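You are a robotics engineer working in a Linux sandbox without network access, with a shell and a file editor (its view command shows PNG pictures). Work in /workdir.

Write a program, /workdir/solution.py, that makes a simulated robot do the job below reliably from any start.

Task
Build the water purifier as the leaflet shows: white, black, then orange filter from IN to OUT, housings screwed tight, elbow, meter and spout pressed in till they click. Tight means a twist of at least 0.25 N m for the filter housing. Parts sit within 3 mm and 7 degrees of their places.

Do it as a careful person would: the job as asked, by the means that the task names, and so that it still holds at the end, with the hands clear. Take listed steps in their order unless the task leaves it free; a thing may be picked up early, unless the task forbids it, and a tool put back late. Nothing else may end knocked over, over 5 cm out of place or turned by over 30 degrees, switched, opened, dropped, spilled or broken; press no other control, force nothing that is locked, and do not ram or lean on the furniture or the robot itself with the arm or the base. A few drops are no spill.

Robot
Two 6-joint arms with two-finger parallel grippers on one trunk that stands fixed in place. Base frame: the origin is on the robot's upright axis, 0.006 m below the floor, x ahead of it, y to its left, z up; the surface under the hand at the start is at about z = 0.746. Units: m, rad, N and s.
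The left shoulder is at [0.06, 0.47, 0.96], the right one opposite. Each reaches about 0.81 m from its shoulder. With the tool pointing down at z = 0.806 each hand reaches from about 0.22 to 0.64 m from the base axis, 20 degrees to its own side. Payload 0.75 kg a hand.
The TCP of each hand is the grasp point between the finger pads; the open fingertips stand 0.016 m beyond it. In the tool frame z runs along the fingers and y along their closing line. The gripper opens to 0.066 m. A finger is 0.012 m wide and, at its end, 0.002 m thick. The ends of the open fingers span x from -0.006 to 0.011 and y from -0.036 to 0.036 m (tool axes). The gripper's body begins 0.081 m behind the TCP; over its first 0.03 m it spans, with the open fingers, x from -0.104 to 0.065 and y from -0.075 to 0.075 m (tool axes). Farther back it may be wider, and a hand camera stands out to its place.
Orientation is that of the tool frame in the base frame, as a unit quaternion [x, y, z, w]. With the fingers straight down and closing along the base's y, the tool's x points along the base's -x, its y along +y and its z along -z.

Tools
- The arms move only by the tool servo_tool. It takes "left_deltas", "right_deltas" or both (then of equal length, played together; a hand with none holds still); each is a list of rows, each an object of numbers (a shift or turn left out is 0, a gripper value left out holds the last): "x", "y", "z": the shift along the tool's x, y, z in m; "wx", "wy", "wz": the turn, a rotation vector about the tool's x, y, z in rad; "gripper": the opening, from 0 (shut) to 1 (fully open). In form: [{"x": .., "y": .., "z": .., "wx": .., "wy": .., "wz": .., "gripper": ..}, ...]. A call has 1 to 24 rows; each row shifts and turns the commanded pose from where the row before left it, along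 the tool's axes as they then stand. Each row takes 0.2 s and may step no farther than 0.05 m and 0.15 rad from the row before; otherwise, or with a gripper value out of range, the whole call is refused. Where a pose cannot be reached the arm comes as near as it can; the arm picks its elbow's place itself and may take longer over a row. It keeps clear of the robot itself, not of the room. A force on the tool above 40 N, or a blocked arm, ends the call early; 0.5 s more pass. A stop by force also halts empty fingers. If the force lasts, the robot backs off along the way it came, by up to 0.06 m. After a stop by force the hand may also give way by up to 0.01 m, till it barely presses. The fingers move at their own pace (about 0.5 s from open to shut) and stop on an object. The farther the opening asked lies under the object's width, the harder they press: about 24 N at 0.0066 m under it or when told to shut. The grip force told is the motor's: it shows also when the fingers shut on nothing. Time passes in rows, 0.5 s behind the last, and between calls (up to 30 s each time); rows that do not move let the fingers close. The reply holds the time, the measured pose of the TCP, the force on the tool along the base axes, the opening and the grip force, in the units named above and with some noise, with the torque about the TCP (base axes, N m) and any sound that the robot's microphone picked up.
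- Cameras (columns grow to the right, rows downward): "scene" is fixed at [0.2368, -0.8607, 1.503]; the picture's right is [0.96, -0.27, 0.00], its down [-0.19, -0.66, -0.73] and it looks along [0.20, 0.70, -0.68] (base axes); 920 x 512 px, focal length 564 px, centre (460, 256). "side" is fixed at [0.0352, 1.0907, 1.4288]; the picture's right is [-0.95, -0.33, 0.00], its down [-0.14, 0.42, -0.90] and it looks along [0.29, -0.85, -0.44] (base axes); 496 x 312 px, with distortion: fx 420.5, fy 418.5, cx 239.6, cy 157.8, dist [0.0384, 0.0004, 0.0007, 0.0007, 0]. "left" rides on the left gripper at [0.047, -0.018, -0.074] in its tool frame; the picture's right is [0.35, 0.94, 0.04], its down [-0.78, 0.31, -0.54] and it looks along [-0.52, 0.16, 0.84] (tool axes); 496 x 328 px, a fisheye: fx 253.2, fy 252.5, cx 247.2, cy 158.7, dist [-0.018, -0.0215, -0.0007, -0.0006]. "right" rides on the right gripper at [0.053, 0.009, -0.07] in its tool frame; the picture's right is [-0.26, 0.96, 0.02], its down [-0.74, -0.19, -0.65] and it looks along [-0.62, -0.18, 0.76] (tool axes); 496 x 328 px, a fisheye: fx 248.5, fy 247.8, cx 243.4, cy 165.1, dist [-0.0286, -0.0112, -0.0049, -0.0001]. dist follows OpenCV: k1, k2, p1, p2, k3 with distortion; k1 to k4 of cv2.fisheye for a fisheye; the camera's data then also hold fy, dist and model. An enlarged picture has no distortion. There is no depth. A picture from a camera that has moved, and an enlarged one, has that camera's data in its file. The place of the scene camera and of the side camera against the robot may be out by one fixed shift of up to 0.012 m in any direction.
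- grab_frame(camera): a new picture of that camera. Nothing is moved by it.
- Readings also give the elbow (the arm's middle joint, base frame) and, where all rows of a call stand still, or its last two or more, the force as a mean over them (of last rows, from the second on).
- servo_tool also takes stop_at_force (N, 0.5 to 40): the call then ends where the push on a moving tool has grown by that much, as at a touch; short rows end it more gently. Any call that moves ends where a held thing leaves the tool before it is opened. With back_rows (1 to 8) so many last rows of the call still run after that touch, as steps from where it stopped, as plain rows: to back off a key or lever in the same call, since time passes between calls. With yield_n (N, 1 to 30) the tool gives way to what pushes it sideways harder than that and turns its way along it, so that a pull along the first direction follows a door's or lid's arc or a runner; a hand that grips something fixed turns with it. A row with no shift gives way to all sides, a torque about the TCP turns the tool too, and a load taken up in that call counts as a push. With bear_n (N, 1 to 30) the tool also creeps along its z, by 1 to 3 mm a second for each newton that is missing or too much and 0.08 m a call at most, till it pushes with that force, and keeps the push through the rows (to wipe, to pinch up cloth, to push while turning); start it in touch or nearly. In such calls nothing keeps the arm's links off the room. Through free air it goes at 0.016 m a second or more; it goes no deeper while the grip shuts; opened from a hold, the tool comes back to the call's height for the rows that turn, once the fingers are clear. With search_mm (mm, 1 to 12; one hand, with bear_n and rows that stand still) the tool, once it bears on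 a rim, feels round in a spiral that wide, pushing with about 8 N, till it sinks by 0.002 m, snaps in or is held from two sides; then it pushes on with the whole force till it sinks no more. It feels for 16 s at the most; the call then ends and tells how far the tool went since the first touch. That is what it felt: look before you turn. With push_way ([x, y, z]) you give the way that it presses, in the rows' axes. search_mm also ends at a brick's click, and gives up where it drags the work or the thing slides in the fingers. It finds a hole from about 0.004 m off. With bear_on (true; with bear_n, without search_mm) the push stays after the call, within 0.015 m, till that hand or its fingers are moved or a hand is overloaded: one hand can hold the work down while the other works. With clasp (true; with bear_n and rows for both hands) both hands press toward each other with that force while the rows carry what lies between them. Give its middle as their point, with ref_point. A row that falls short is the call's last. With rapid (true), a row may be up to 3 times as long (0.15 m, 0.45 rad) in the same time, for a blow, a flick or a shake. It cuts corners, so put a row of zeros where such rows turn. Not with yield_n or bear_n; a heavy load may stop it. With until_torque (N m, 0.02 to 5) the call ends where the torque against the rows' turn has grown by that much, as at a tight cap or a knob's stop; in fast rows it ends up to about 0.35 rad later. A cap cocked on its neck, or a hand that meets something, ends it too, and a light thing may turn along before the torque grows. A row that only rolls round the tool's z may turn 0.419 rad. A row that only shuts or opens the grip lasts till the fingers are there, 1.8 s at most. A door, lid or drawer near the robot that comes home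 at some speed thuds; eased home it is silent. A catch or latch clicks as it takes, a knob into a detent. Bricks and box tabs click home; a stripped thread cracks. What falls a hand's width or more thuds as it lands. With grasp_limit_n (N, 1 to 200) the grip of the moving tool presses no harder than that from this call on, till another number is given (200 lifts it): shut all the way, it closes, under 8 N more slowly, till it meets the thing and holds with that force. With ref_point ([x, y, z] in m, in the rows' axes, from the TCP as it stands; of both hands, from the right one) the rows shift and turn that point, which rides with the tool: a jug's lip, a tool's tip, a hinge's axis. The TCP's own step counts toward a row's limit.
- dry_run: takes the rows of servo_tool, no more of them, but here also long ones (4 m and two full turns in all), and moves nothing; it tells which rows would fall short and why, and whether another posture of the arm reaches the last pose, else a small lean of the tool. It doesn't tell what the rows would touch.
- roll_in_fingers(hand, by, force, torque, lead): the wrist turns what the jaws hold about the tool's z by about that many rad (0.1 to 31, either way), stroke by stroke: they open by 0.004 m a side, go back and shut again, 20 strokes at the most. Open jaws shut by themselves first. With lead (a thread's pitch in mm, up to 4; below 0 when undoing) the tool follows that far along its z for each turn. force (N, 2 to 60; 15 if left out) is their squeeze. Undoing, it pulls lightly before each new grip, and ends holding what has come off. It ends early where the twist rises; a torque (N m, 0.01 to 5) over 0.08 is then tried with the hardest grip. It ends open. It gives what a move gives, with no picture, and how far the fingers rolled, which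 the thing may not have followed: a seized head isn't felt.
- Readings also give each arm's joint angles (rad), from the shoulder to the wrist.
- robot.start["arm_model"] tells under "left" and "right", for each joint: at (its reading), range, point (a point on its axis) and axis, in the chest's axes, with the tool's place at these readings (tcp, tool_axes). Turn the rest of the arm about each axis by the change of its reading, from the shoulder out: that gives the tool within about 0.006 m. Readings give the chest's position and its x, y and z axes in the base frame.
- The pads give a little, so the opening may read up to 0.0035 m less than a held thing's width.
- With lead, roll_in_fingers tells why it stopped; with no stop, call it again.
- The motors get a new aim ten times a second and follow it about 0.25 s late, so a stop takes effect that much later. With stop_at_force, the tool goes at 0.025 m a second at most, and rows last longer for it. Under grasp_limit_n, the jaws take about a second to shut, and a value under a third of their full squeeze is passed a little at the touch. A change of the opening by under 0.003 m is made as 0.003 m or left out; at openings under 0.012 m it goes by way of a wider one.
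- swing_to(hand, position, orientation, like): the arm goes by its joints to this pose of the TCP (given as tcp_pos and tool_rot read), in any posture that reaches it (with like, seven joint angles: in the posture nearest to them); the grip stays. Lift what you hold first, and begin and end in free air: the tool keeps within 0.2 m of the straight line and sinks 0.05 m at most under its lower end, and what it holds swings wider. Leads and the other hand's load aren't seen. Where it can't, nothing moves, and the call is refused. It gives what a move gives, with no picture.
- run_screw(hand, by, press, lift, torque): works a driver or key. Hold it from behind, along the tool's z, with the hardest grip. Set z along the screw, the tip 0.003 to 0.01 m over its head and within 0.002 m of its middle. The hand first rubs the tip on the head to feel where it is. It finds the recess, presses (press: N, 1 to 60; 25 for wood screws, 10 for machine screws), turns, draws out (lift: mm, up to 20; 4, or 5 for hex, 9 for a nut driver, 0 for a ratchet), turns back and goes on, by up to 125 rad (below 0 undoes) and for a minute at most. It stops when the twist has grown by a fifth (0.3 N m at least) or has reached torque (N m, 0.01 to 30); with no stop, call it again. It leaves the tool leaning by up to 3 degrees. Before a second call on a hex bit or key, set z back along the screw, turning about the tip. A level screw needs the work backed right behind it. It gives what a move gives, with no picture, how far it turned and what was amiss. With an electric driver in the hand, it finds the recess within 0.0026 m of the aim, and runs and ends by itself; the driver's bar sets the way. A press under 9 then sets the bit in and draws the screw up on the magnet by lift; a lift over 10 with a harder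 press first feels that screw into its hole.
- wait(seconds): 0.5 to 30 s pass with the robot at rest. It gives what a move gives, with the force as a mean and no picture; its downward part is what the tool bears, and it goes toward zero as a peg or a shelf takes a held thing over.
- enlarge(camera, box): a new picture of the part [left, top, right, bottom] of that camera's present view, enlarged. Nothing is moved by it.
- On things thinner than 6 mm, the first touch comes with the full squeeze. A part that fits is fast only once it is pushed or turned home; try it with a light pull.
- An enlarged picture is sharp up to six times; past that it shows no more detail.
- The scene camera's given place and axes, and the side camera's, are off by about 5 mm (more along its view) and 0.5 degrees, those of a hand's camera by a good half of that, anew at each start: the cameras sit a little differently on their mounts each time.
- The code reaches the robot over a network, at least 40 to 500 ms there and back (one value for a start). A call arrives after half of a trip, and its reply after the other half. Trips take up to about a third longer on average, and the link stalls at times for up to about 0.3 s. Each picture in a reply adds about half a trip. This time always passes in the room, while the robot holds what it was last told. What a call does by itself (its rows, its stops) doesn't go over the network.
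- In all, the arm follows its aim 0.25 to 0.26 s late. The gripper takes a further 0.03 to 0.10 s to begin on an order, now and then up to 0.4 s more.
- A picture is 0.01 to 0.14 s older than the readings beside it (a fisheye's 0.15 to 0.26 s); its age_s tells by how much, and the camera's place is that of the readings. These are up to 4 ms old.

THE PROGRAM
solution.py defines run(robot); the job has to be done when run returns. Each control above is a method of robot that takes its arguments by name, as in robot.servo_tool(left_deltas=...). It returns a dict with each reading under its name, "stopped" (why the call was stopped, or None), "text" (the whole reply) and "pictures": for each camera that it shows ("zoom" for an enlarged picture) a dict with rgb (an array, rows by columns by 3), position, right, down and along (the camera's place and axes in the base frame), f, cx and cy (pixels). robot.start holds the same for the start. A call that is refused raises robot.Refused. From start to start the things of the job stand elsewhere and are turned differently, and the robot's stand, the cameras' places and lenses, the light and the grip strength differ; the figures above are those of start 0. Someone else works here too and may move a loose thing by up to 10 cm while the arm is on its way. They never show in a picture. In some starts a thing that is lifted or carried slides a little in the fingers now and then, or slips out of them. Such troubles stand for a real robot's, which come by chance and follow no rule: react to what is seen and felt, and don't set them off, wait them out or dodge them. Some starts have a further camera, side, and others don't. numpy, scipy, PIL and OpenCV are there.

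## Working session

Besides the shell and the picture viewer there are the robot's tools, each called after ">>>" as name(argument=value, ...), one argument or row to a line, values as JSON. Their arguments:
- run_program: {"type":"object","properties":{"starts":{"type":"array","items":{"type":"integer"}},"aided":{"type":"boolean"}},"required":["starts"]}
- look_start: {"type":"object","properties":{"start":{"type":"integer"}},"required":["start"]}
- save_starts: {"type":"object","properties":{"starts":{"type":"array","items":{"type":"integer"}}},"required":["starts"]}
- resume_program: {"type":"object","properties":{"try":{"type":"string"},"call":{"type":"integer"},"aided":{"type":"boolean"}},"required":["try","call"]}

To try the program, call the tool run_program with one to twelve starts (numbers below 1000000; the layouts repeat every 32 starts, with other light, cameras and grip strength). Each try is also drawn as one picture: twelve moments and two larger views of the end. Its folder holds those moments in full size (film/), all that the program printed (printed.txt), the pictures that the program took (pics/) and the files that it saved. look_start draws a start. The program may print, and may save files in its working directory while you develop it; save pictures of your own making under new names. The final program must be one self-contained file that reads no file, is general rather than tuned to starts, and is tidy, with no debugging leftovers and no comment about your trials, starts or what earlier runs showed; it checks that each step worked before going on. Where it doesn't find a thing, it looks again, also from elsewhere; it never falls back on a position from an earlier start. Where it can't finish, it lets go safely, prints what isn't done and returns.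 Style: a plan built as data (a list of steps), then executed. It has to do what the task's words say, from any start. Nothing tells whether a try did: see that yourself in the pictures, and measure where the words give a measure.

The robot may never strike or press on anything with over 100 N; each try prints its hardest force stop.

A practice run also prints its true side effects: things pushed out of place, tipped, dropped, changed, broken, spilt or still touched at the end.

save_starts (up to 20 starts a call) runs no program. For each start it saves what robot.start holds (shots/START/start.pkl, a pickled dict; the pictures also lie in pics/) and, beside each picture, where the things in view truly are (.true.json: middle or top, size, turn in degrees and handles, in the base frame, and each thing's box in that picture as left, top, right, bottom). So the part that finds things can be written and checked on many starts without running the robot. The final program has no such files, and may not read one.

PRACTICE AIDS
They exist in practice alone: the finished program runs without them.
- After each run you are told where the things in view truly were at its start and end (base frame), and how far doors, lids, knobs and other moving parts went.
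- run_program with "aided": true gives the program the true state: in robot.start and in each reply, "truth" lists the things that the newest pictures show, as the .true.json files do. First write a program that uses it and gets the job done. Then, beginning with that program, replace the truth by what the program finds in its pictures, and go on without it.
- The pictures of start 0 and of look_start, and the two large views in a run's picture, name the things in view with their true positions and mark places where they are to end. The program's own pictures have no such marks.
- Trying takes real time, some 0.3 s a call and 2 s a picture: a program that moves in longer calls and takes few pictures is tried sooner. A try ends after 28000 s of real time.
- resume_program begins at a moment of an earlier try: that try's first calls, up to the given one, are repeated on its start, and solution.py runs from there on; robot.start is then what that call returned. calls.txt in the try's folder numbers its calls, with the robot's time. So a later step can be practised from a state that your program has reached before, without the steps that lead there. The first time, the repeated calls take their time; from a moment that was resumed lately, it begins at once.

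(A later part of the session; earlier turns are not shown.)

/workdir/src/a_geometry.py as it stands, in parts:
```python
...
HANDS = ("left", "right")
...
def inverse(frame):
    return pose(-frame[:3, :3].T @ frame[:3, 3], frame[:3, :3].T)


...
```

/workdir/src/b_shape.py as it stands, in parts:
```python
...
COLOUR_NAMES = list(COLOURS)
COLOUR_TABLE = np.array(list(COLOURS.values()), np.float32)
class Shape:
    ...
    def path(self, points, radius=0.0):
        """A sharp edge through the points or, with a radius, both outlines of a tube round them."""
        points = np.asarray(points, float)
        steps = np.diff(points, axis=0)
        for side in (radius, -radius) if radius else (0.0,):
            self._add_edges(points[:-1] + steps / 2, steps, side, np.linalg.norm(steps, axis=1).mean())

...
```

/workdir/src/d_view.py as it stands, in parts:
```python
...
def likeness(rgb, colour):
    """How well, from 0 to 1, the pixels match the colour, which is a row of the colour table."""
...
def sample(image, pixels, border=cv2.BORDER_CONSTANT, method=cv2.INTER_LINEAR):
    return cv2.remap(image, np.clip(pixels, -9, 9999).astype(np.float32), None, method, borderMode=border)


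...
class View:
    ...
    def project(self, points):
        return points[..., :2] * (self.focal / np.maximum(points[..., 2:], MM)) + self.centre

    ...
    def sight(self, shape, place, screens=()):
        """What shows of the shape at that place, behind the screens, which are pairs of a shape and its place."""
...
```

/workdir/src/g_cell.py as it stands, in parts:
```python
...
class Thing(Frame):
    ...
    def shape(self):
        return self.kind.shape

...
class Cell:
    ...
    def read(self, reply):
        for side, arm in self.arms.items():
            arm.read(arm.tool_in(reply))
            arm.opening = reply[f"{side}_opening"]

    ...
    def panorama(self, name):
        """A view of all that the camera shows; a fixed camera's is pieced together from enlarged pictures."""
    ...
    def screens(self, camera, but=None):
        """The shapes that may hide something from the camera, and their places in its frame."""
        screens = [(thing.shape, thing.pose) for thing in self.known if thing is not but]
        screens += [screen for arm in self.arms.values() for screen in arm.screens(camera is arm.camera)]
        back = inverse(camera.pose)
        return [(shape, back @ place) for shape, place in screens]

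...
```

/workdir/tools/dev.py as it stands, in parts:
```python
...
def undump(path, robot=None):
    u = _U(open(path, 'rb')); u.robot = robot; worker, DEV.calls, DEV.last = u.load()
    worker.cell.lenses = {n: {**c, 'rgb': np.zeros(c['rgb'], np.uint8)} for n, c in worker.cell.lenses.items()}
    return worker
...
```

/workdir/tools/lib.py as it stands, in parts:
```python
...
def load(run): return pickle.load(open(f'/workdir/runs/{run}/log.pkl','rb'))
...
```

```bash
cd /workdir && head -c 9000 runs/007_start0/log.txt; echo ...; tail -22 runs/007_start0/log.txt
```

```text
   1    5.0   move left 21 err [ 0.3 -1.4  0.   0.4  0.2  0. ] F [4.4 7.5 4.3] T [0.01, -0.1, 0.03] op 66.0 
   2    9.1   move right 16 err [-0.6  1.3  0.1  0.1  0.1  0.1] F [ 4.8 -7.4  4. ] T [-0.14, -0.15, -0.01] op 66.0 
   7    9.1    see scene manifold True e0.83 c0.97 s1.00 [-1.1 -2.2  5.8 -0.3 -1.1 -1.4]
   7    9.1   search scene manifold 1/1 2.5s
   8    9.1    see scene leaflet True e0.96 c0.99 s0.97 [ -7.5  -3.2 -11.1  -0.6   2.1   2.3]
   8    9.1   search scene leaflet 1/1 0.9s
   9    9.1    see scene holder True e0.84 c0.73 s1.00 [ 2.7 -3.8  8.1  0.   2.7  2.7]
   9    9.1   search scene holder 1/1 0.8s
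  10    9.1    see scene housing True e0.86 c0.79 s1.00 [ 3.3 -2.5  8.2  0.2 -0.1  0.1]
  11    9.1    see scene housing True e0.85 c0.66 s1.00 [-2.2  3.9  0.7 -0.1 -4.6 -4.4]
  12    9.1    see scene housing True e0.92 c0.66 s1.00 [-3.2 -4.9  8.1 -0.   2.5  2.3]
  12    9.1   search scene housing 3/3 0.9s
  13    9.1    see scene white filter True e0.76 c0.95 s1.00 [ 1.5  3.7 -0.3  0.3  0.  -0. ]
  13    9.1   search scene white filter 1/1 0.3s
  14    9.1    see scene black filter True e0.90 c0.89 s1.00 [-0.5  2.   1.5  0.3  0.1 -0.1]
  14    9.1   search scene black filter 1/1 0.2s
  15    9.1    see scene orange filter True e0.86 c0.89 s1.00 [ 2.4 -1.7  4.3  0.3 -0.  -0. ]
  15    9.1   search scene orange filter 1/1 0.2s
  16    9.1    see scene ring True e0.93 c1.00 s1.00 [-0.2 -0.8  0.2  0.2  0.  -0. ]
  17    9.1    see scene ring True e0.94 c1.00 s1.00 [ 1.1 -0.4 -0.5  0.2 -0.   0. ]
  18    9.1    see scene ring True e0.93 c0.98 s1.00 [-0.9  0.5 -1.3  0.2 -0.  -0. ]
  18    9.1   search scene ring 3/3 0.3s
  19    9.1    see scene meter True e0.95 c0.85 s1.00 [ 0.2  2.3 -1.   0.1 -0.   0. ]
  19    9.1   search scene meter 1/1 0.3s
  20    9.1    see scene plug True e0.99 c0.87 s1.00 [ 0.3 -0.5  1.8 -0.1 -0.1  0. ]
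  21    9.1    see scene plug True e0.96 c0.85 s1.00 [-0.1 -0.2  1.3 -0.1 -0.   0. ]
  22    9.1    see scene plug True e0.87 c0.89 s1.00 [ 0.6  0.6 -0.5  0.1  0.   0. ]
  22    9.1   search scene plug 3/3 0.5s
  23    9.1    see scene elbow True e0.94 c0.70 s1.00 [ 0.2 -0.5  1.   8.2  2.9 -4.2]
  23    9.1   search scene elbow 1/1 0.9s
  24    9.1    see scene restrictor True e0.96 c0.81 s0.78 [ 1.1  0.3 -0.9  0.   0.  -0. ]
  24    9.1   search scene restrictor 1/1 0.2s
  25    9.1    see scene strainer True e0.83 c0.88 s1.00 [-0.4  0.5 -1.1  0.   0.  -0. ]
  25    9.1   search scene strainer 1/1 0.6s
  26    9.1    see scene spout True e0.65 c0.70 s0.78 [ 0.1 -0.9  1.   2.  -4.9 -8.7]
  27    9.1    see scene manifold True e0.86 c0.97 s0.96 [ 0.2  0.   1.9 -0.1  0.   0. ]
  29   30.2   move left 22 err [ 0.9  1.2  1.6 -0.1 -0.2  0.1] F [-7.3  6.9 -0.9] T [0.23, 0.11, -0.16] op 66.0 
  30   30.2    see left fingers True e0.99 c0.97 s1.00 [-1.5 -0.  -4.5  0.1 -0.3 -0.1]
  30   30.2    see left manifold True e0.82 c0.80 s0.97 [-15.8  -6.9  -8.2   1.3  -1.1   1.5]
  32   34.1   move left 7 err [-1.1  0.1  3.4 -0.3  0.  -0.2] F [-18.4  12.4  -2.8] T [-0.04, -0.25, 0.19] op 40.1 
  33   34.1    see left fingers True e0.99 c0.97 s1.00 [ 0.  -0.   0.  -0.  -0.1 -0. ]
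  33   34.1    see left manifold True e0.85 c0.80 s0.91 [ 0.2  1.3  5.5 -0.4 -0.1 -0.3]
  35   39.0   move left 13 err [-0.  -1.4 -3.4  0.2  0.  -0.3] F [  4.  -15.6   0.3] T [-0.2, 0.06, -0.09] op 66.0 
  36   39.0    see left fingers True e0.99 c0.95 s1.00 [-0.   0.  -0.2 -0.  -0.  -0.1]
  36   39.0    see left manifold True e0.84 c0.82 s1.00 [ 0.2 -4.9 -5.3  0.7 -0.7  0.1]
  38   43.6   move left 12 err [-0.2  0.5  0.6  0.2 -0.2  0.1] F [-5.4 20.6 -7.2] T [-0.22, -0.08, -0.07] op 40.1 
  39   43.6    see left fingers True e0.99 c0.97 s1.00 [ 0.   0.   0.   0.  -0.1 -0. ]
  39   43.6    see left manifold True e0.87 c0.84 s0.71 [ 1.5  1.7 -0.1 -0.5  0.  -0.1]
  41   47.5   move left 8 err [-0.8  0.4 -0.6  0.2  0.3 -0. ] F [  9.3 -12.4   2.7] T [0.28, 0.14, 0.0] op 66.0 
  42   47.5    see left manifold True e0.87 c0.82 s0.98 [ 0.6  2.2 -0.1 -0.4 -0.1 -0. ]
  44   53.9   move left 21 err [ 0.3  0.7  1.7 -0.1 -0.  -0.1] F [-11.8  18.7  -3.5] T [-0.09, 0.0, -0.02] op 40.1 
  45   53.9    see left manifold True e0.87 c0.83 s0.77 [-0.6  0.5  0.5 -0.1  0.   0. ]
  47   57.4   move left 6 err [-0.8 -0.7 -1.  -0.  -0.1  0.2] F [ 11.4 -14.9   0.9] T [0.24, 0.12, 0.01] op 66.0 
  48   57.4    see left manifold True e0.86 c0.86 s0.95 [ 0.4 -0.  -0.4 -0.1  0.2  0. ]
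  51   67.9   move left 38 err [-1.2  0.9  0.4 -0.1 -0.1  0.3] F [2.8 4.6 0.5] T [0.27, -0.08, 0.01] op 66.0 
  53   75.5   move right 29 err [ 0.6 -2.   1.8 -0.2 -0.  -0.2] F [-18.8  -5.1  -8.3] T [0.12, -0.24, -0.02] op 66.0 
  54   75.5    see right fingers True e0.99 c0.99 s1.00 [-0.5 -1.9 -7.3 -0.3  0.3  0.1]
  54   75.5    see right manifold True e0.85 c0.69 s0.88 [ 1.9  0.3  1.3  1.   2.3 -3.5]
  56   80.5   move right 13 err [ 1.3 -0.9 -0.1  0.1 -0.   0.1] F [6.1 3.7 2.5] T [-0.06, 0.24, -0.14] op 40.1 
  57   80.5    see right fingers True e0.98 c0.89 s1.00 [ 0.  -0.1  0.2 -0.1  0.1 -0.1]
  57   80.5    see right manifold True e0.92 c0.84 s0.95 [ 5.4 -8.1  1.6  0.8  0.8  0.2]
  59   85.3   move right 13 err [ 0.4  0.3 -3.2 -0.1  0.6 -0.1] F [-7.8 -6.2 -4.7] T [0.08, -0.24, 0.05] op 66.0 
  60   85.3    see right fingers True e0.98 c0.99 s1.00 [-0.   0.1 -0.1 -0.1  0.1  0.1]
  60   85.3    see right manifold True e0.89 c0.90 s0.97 [-1.1  3.   1.9 -0.2 -0.2 -0.2]
  63   93.6   move right 27 err [ 0.2  0.4  2.7 -0.1 -0.7  0.2] F [-12.   -0.9  -0.8] T [-0.08, 0.14, 0.23] op 40.1 
  64   93.6    see right fingers True e0.98 c0.98 s1.00 [ 0.  -0.   0.1 -0.1  0.1 -0.1]
  64   93.6    see right manifold True e0.90 c0.77 s0.90 [-1.  -3.  -1.8  0.1  0.1  0.1]
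  66   97.3   move right 7 err [ 0.1 -1.4 -1.  -0.   0.2 -0.3] F [11.   2.2  0. ] T [-0.02, 0.15, 0.24] op 66.0 
  67   97.3    see right manifold True e0.86 c0.85 s0.86 [ 0.7  1.1  1.4 -0.4  0.2  0.1]
  69  102.7   move right 16 err [-0.4  1.  -0.3 -0.2 -0.1  0.1] F [-4.1 -9.  -1.8] T [0.3, 0.06, 0.1] op 40.1 
  70  102.7    see right manifold True e0.87 c0.91 s0.93 [ 3.7  2.9  2.2 -0.8  0.3 -0.1]
  72  107.2   move right 10 err [-0.5 -0.7  2.8  0.3 -0.5 -0.3] F [-15.6 -14.3  -5.1] T [0.07, -0.23, 0.07] op 66.0 
  73  107.2    see right manifold True e0.86 c0.66 s0.99 [ 1.2 -0.9 -0.7 -0.   0.2  0.3]
  73  107.2 manifold [ 512.4 -139.4  780.5]
  73  107.2 leaflet [ 813.8 -191.4  877.4]
  73  107.2 holder [415.  174.2 758.6]
  73  107.2 rack [ 339.5 -127.   754. ]
  73  107.2 housing [663.1 232.3 776.4]
  73  107.2 housing [394.5 357.7 776.4]
  73  107.2 housing [508.8 177.2 776.5]
  73  107.2 white filter [ 451.6 -327.6  794.6]
  73  107.2 black filter [ 591.2 -472.8  794.6]
  73  107.2 orange filter [ 414.1 -415.7  794.6]
  73  107.2 ring [ 354.  -208.9  763.1]
  73  107.2 ring [ 343.  -119.9  763.1]
  73  107.2 ring [332.  -30.8 763.1]
  73  107.2 meter [578.8  72.8 767.9]
  73  107.2 plug [ 468.2 -500.2  755.6]
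  73  107.2 plug [ 513.9 -414.3  755.6]
  73  107.2 plug [669.8  80.1 755.6]
  73  107.2 elbow [355.5 251.2 757.9]
  73  107.2 restrictor [ 314.4 -323.9  756.1]
  73  107.2 strainer [ 563.6 -562.   756.1]
  73  107.2 spout [420.   90.1 809.1]
  73  107.2 calls 73 pics 39 sim 107s cpu 12s mem 332MB
...
  73  107.2 manifold [ 512.4 -139.4  780.5]
  73  107.2 leaflet [ 813.8 -191.4  877.4]
  73  107.2 holder [415.  174.2 758.6]
  73  107.2 rack [ 339.5 -127.   754. ]
  73  107.2 housing [663.1 232.3 776.4]
  73  107.2 housing [394.5 357.7 776.4]
  73  107.2 housing [508.8 177.2 776.5]
  73  107.2 white filter [ 451.6 -327.6  794.6]
  73  107.2 black filter [ 591.2 -472.8  794.6]
  73  107.2 orange filter [ 414.1 -415.7  794.6]
  73  107.2 ring [ 354.  -208.9  763.1]
  73  107.2 ring [ 343.  -119.9  763.1]
  73  107.2 ring [332.  -30.8 763.1]
  73  107.2 meter [578.8  72.8 767.9]
  73  107.2 plug [ 468.2 -500.2  755.6]
  73  107.2 plug [ 513.9 -414.3  755.6]
  73  107.2 plug [669.8  80.1 755.6]
  73  107.2 elbow [355.5 251.2 757.9]
  73  107.2 restrictor [ 314.4 -323.9  756.1]
  73  107.2 strainer [ 563.6 -562.   756.1]
  73  107.2 spout [420.   90.1 809.1]
  73  107.2 calls 73 pics 39 sim 107s cpu 12s mem 332MB
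```

```bash
cd /workdir && grep -v move runs/007_start3/log.txt | cut -c1-100 | head -60; ls runs/007_start3/pics | head -20; ls runs/007_start3; cat runs/007_start3/pics/*3_zoom.json | head -c 600
```

```text
   7    9.7    see scene manifold True e0.94 c0.95 s0.87 [-4.1 -1.9  9.9 -0.4 -1.9 -1.1]
   7    9.7   search scene manifold 1/1 2.0s
   8    9.7    see scene leaflet True e0.97 c0.90 s1.00 [ -8.1  -1.2 -17.9  -0.8   2.3   2.1]
   8    9.7   search scene leaflet 1/1 0.7s
   8    9.7   search scene holder 0/1 0.8s
   9    9.7    see scene housing True e0.86 c0.77 s1.00 [-0.5 -1.6  8.8  0.4 -1.5 -1.3]
  10    9.7    see scene housing False e0.48 c0.64 s1.00 [-1.1 -3.1  0.6 -0.1 -0.8 -0.4]
  11    9.7    see scene housing True e0.63 c0.52 s1.00 [ 0.7 -1.1  0.   0.  -1.6 -0.6]
  11    9.7   search scene housing 2/3 0.8s
  12    9.7    see scene white filter True e0.87 c0.56 s1.00 [ 3.5 -2.8  8.8  0.6 -0.   0. ]
  12    9.7   search scene white filter 1/1 0.3s
  13    9.7    see scene black filter True e0.87 c0.50 s1.00 [-1.9  1.5  3.5  0.4  0.   0. ]
  13    9.7   search scene black filter 1/1 0.3s
  13    9.7   search scene orange filter 0/1 0.2s
  13    9.7   search scene ring 0/3 0.0s
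  14    9.7    see scene meter True e0.89 c0.74 s1.00 [ 0.8  0.7  1.5 -0.1 -0.   0. ]
  14    9.7   search scene meter 1/1 0.3s
  15    9.7    see scene plug True e0.97 c0.88 s0.83 [ 0.2  0.9  0.9 -0.2 -0.   0. ]
  16    9.7    see scene plug True e0.91 c0.86 s1.00 [ 0.9 -0.   1.8 -0.2 -0.  -0. ]
  17    9.7    see scene plug True e0.88 c0.88 s1.00 [-0.2  0.7  1.  -0.1 -0.   0.1]
  17    9.7   search scene plug 3/3 0.5s
  18    9.7    see scene elbow True e0.94 c0.75 s1.00 [ 1.6 -1.2  0.7 -5.3 -6.2  0.2]
  18    9.7   search scene elbow 1/1 0.8s
  19    9.7    see scene restrictor True e0.93 c0.85 s0.65 [ 2.2 -0.1 -0.2  0.1 -0.  -0. ]
  19    9.7   search scene restrictor 1/1 0.2s
  20    9.7    see scene strainer True e0.97 c0.93 s1.00 [-0.4 -0.4  0.6  0.1 -0.   0.1]
  20    9.7   search scene strainer 1/1 0.6s
  30    9.7    see side holder False e0.49 c0.52 s1.00 [ 40.3 -10.2   0.8   0.1   4.5   1.1]
  31    9.7    see side holder True e0.55 c0.58 s1.00 [ 25.  -29.3   0.6   0.6   8.2   2. ]
  31    9.7   search side holder 1/1 1.1s
  32    9.7    see side housing True e0.50 c0.70 s0.74 [-0.4 -5.4 -7.1 -0.1 -0.8  0.5]
  32    9.7   search side housing 1/1 0.5s
  33    9.7    see side orange filter True e0.62 c0.86 s1.00 [ 1.2 -0.3 -2.1 -1.  -0.3  1.1]
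  33    9.7   search side orange filter 1/1 0.2s
  34    9.7    see side ring True e0.72 c0.88 s0.93 [-1.3 -0.5  9.4 -0.8 -0.1  0.2]
  35    9.7    see side ring True e0.67 c0.85 s0.91 [-6.2 -1.7  8.1 -0.5 -0.1  0.2]
  35    9.7   search side ring 2/3 0.2s
  36    9.7    see side spout False e0.40 c0.70 s0.88 [-2.2 -4.7  2.9 -2.9  2.1 -0.3]
  37    9.7    see side spout False e0.36 c0.70 s0.79 [-5.2 -1.6  2.6  0.1 11.4  4.5]
  38    9.7    see side spout False e0.38 c0.70 s0.82 [  5.5  -1.1   2.3   1.  -25.2  -9.9]
  39    9.7    see side spout False e0.36 c0.70 s0.81 [  5.8  -0.6   4.9  -1.2 -18.2  -6.6]
  40    9.7    see side spout False e0.36 c0.70 s0.88 [ 2.1 -1.3 -0.9 -1.7  6.4  1.6]
  41    9.7    see side spout False e0.38 c0.70 s0.83 [  2.7  -3.9   8.2  -1.6 -20.1  -7.9]
  42    9.7    see side spout False e0.39 c0.70 s0.87 [ 2.1 -3.6  4.5 -3.5 -4.4 -1.4]
  43    9.7    see side spout False e0.31 c0.70 s0.88 [ 7.7 -5.2  9.3  1.9 23.1  7.4]
  44    9.7    see side spout False e0.39 c0.70 s0.80 [-4.9 -1.4  2.  -0.1 16.9  5.7]
  45    9.7    see side spout False e0.32 c0.70 s0.77 [-2.1  0.1 -1.7  0.2 22.9  7.9]
  46    9.7    see side spout False e0.36 c0.70 s0.87 [ 2.2 -0.7 -1.4 -3.6  3.7  0.4]
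  47    9.7    see side spout False e0.39 c0.70 s0.86 [-1.   5.2 -7.7  0.7  4.1  2. ]
  48    9.7    see side spout False e0.44 c0.70 s0.88 [-6.1  4.6 -7.1  0.4 -0.2 -1.3]
  49    9.7    see side spout False e0.43 c0.70 s0.81 [-5.8 -1.2  0.9 -1.3 -2.3  0.1]
  50    9.7    see side spout False e0.36 c0.70 s0.80 [-2.2  0.2  0.4 -1.3 12.7  6.1]
  51    9.7    see side spout False e0.32 c0.70 s0.86 [ -0.6   4.8  -8.   -1.1 -12.7  -6.4]
  52    9.7    see side spout False e0.47 c0.70 s0.88 [  3.5  -4.2   5.   -1.2 -10.3  -6. ]
  53    9.7    see side spout False e0.38 c0.70 s0.82 [-6.1 -2.   3.2  2.7 19.6  7.2]
  54    9.7    see side spout False e0.35 c0.70 s0.83 [ -6.4  -2.2   2.5   1.1 -21.8  -8.8]
  55    9.7    see side spout False e0.32 c0.70 s0.86 [-8.9 -2.6  6.   0.7  7.5  1.8]
  56    9.7    see side spout False e0.35 c0.70 s0.83 [-0.9  4.5 -5.2  0.5  5.1  3.6]
  57    9.7    see side spout False e0.39 c0.70 s0.88 [ 1.6 -4.2  7.8 -1.2 10.6  4.3]
  58    9.7    see side spout False e0.36 c0.70 s0.87 [ 2.1 -4.5  7.9  1.9 -9.1 -4.5]
000_left.json
000_left.png
000_right.json
000_right.png
000_scene.json
000_scene.png
000_side.json
000_side.png
004_zoom.json
004_zoom.png
005_zoom.json
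005_zoom.png
006_zoom.json
006_zoom.png
007_zoom.json
007_zoom.png
008_zoom.json
008_zoom.png
009_zoom.json
009_zoom.png
calls.txt
film
film.png
fit
log.txt
moves.pkl
pics
printed.txt
solution.py
state
{"position": [0.0772, -1.0097, 1.6893], "right": [0.914, -0.4057, 0.0], "down": [-0.2601, -0.5861, -0.7673], "along": [0.3113, 0.7014, -0.6413], "f": 4046.3, "cx": 1199.2, "cy": 678.8, "age_s": 0.072}{"position": [-0.1523, -1.5181, 1.475], "right": [0.9269, -0.3752, 0.0], "down": [-0.1341, -0.3312, -0.934], "along": [0.3504, 0.8657, -0.3574], "f": 1131.4, "cx": -162.6, "cy": 149.8, "age_s": 0.068}{"position": [-0.1523, -1.5181, 1.475], "right": [0.9269, -0.3752, 0.0], "down": [-0.1341, -0.3312, -0.934], "along": [0.3504, 0.8657, -0.3574], "f": 2729.9, "cx": 310.9, "cy": -111.9, "age_s": 0.082}
```

```bash
cd /workdir && cat > tools/off.py <<'EOF'
import os; os.environ['OMP_NUM_THREADS']='1'; os.environ['OPENBLAS_NUM_THREADS']='1'
os.makedirs('/tmp/off',exist_ok=True); os.chdir('/tmp/off')
exec(open('/workdir/tools/lib.py').read()); exec(compile(open('/workdir/tools/dev.py').read(),'dev.py','exec'))
def pic(run,n,name='zoom'):
    p=glob.glob(f'/workdir/runs/{run}/pics/{n:03d}_{name}.png')[0]; d=json.load(open(p[:-4]+'.json')); d={k:np.array(v) if isinstance(v,list) else v for k,v in d.items()}; d['rgb']=cv2.imread(p)[...,::-1].copy(); return d
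def state(run,tag): return undump(f'/workdir/runs/{run}/state/{tag}.pkl')
EOF
cat > tools/mont.py <<'EOF'
# mont.py cols width files... -> v/a.png
import sys,cv2,numpy as np
cols,w=int(sys.argv[1]),int(sys.argv[2]); ims=[cv2.imread(f) for f in sys.argv[3:]]
ims=[cv2.resize(i,(w,int(i.shape[0]*w/i.shape[1])),interpolation=cv2.INTER_AREA if i.shape[1]>w else cv2.INTER_CUBIC) for i in ims]
h=max(i.shape[0] for i in ims); M=np.zeros((h*((len(ims)+cols-1)//cols),w*min(cols,len(ims)),3),np.uint8)
for k,i in enumerate(ims): M[k//cols*h:k//cols*h+i.shape[0],k%cols*w:k%cols*w+w]=i
cv2.imwrite('/workdir/v/a.png',M)
EOF
ls runs/007_start3/pics | wc -l; cd runs/007_start3/pics; python3 /workdir/tools/mont.py 2 700 $(ls *zoom.png | head -4 | awk '{a[NR]=$0} END{print a[1],a[3],a[2],a[4]}'); head -30 ../calls.txt | tr '\n' ';'
```

```text
184
1 4.8 s servo_tool;2 9.7 s servo_tool;3 10.1 s enlarge;4 10.7 s enlarge;5 11.2 s enlarge;6 11.9 s enlarge;7 14.1 s enlarge;8 15.6 s enlarge;9 17.5 s enlarge;10 18.3 s enlarge;11 19.0 s enlarge;12 19.9 s enlarge;13 20.8 s enlarge;14 21.9 s enlarge;15 22.8 s enlarge;16 23.4 s enlarge;17 24.0 s enlarge;18 25.4 s enlarge;19 26.2 s enlarge;20 27.4 s enlarge;21 28.1 s enlarge;22 28.6 s enlarge;23 29.2 s enlarge;24 29.8 s enlarge;25 30.4 s enlarge;26 31.0 s enlarge;27 31.6 s enlarge;28 32.2 s enlarge;29 32.8 s enlarge;30 34.1 s enlarge;
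```

View /workdir/v/a.png

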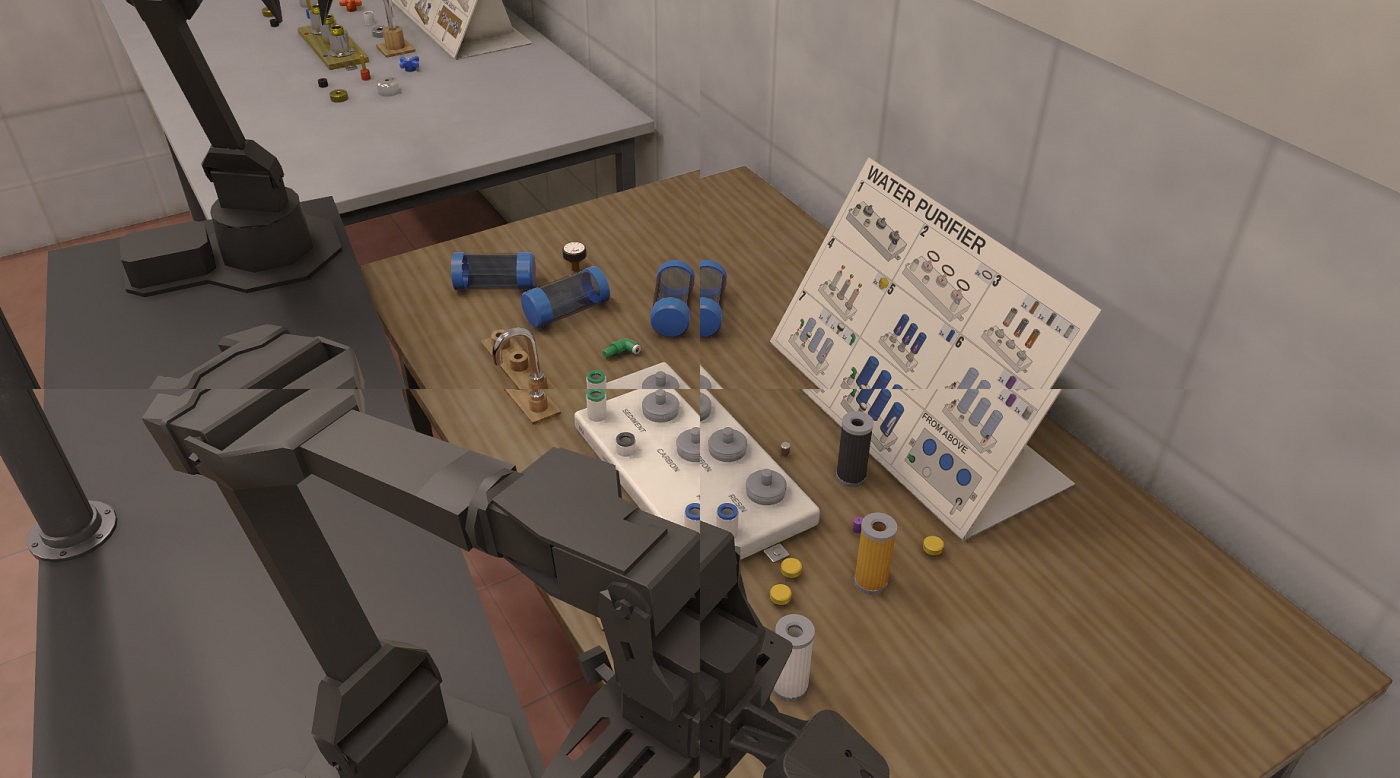

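```bash
cd /workdir && cat >> tools/off.py <<'EOF'
class Fake:
    Refused=Exception
    def __init__(s,run,n=0): s.run=run; s.files=sorted(glob.glob(f'/workdir/runs/{run}/pics/*_zoom.png')); s.i=n
    def enlarge(s,camera,box): s.i+=1; return {'pictures':{'zoom':pic(s.run,int(os.path.basename(s.files[s.i-1])[:3]))}}
EOF
cat > /tmp/t.py <<'EOF'
exec(open('/workdir/tools/off.py').read())
print('mem0',resource.getrusage(0).ru_maxrss/1024)
for i in range(16):
    s=pickle.load(open(f'/workdir/shots/{i}/start.pkl','rb')); print(i,[(n,np.round(c['position'],2).tolist(),int(c['f']),c['rgb'].shape[1],c.get('model','')[:3]) for n,c in s['pictures'].items() if n not in HANDS])
w=state('007_start3','survey'); c=w.cell; c.robot=Fake('007_start3'); v=c.panorama('scene'); print('mem',resource.getrusage(0).ru_maxrss/1024)
for t in c.things:
    if t.parent:
        s=v.sight(t.shape,inverse(v.camera.pose)@t.pose,c.screens(v.camera,t))
        for col in np.unique(s.spot_colours):
            px=sample(v.image,v.project(s.spots[s.spot_colours==col])[None])[0]; l=np.log(px+12)
            print(t.name,COLOUR_NAMES[col],'%.2f %.2f %.2f'%(np.median(l[:,0]-l[:,1]),np.median(l[:,2]-l[:,1]),np.median(np.log(px.mean(1)+12))),'%.2f'%likeness(px,COLOUR_TABLE[col]).mean())
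EOF
python3 /tmp/t.py
```

```text
mem0 81.5859375
0 [('scene', [0.24, -0.86, 1.5], 563, 920, ''), ('side', [0.04, 1.09, 1.43], 420, 496, 'rad')]
1 [('scene', [0.46, -0.64, 1.71], 466, 920, ''), ('side', [0.42, -0.95, 1.2], 388, 496, 'rad')]
2 [('scene', [0.47, -0.82, 1.4], 543, 920, ''), ('side', [0.31, -1.6, 1.44], 420, 496, 'rad')]
3 [('scene', [0.08, -1.01, 1.69], 703, 920, ''), ('side', [-0.15, -1.52, 1.48], 420, 496, 'rad')]
4 [('scene', [0.21, -0.85, 1.61], 519, 920, ''), ('side', [-0.02, -1.4, 1.15], 437, 496, 'rad')]
5 [('scene', [0.19, -1.09, 1.68], 703, 920, ''), ('side', [-0.32, 0.49, 1.31], 420, 496, 'rad')]
6 [('scene', [0.28, -0.92, 1.47], 605, 920, ''), ('side', [0.23, 0.92, 1.11], 413, 496, 'rad')]
7 [('scene', [0.82, -0.7, 1.56], 517, 920, ''), ('side', [-0.03, -0.93, 1.31], 429, 496, 'rad')]
8 [('scene', [0.79, 0.38, 1.67], 499, 920, ''), ('side', [-0.01, -0.92, 1.33], 392, 496, 'rad')]
9 [('scene', [0.04, -0.33, 1.57], 700, 920, ''), ('side', [-0.06, 0.82, 1.23], 429, 496, 'rad')]
10 [('scene', [0.85, -0.47, 1.73], 531, 920, ''), ('side', [0.38, -1.04, 1.07], 420, 496, 'rad')]
11 [('scene', [0.07, -0.85, 1.41], 609, 920, ''), ('side', [0.3, 0.86, 1.1], 421, 496, 'rad')]
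12 [('scene', [0.07, 0.7, 2.01], 672, 920, ''), ('side', [0.1, -0.91, 1.3], 399, 496, 'rad')]
13 [('scene', [0.2, -0.84, 1.43], 548, 920, ''), ('side', [0.01, 0.79, 1.19], 405, 496, 'rad')]
14 [('scene', [0.03, -0.77, 1.4], 646, 920, ''), ('side', [0.3, 0.94, 1.16], 388, 496, 'rad')]
15 [('scene', [0.59, -0.66, 1.6], 465, 920, ''), ('side', [0.32, 0.97, 1.28], 355, 496, 'rad')]
mem 143.8046875
manifold white 0.09 -0.09 5.27 0.95
manifold grey 0.06 -0.02 4.88 0.97
manifold green -0.39 -0.30 4.71 0.78
manifold blue -0.23 0.37 4.69 0.85
leaflet white 0.10 -0.10 5.18 0.89
housing blue -0.30 0.31 4.59 0.73
housing blue -0.14 0.28 4.71 0.58
housing blue 0.21 -0.29 4.64 0.01
white filter white 0.10 -0.08 3.91 0.12
white filter grey 0.06 -0.02 4.99 0.99
black filter grey 0.06 -0.02 4.99 0.99
black filter black 0.33 -0.82 4.53 0.00
orange filter grey 0.27 -0.54 4.59 0.16
orange filter orange 0.21 -0.30 4.65 0.13
ring red 0.39 -0.20 4.08 0.18
meter white 0.09 -0.09 5.41 0.89
meter black 0.17 -0.16 3.63 0.61
meter orange 0.35 -0.52 3.96 0.65
plug yellow 0.22 -0.85 4.92 0.91
plug yellow 0.22 -0.85 4.87 0.89
plug yellow 0.21 -0.87 4.76 0.91
elbow white 0.06 -0.09 5.03 0.80
elbow green -0.34 -0.38 4.61 0.70
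restrictor purple 0.42 0.42 4.84 0.90
strainer grey 0.08 -0.08 5.01 0.93
```

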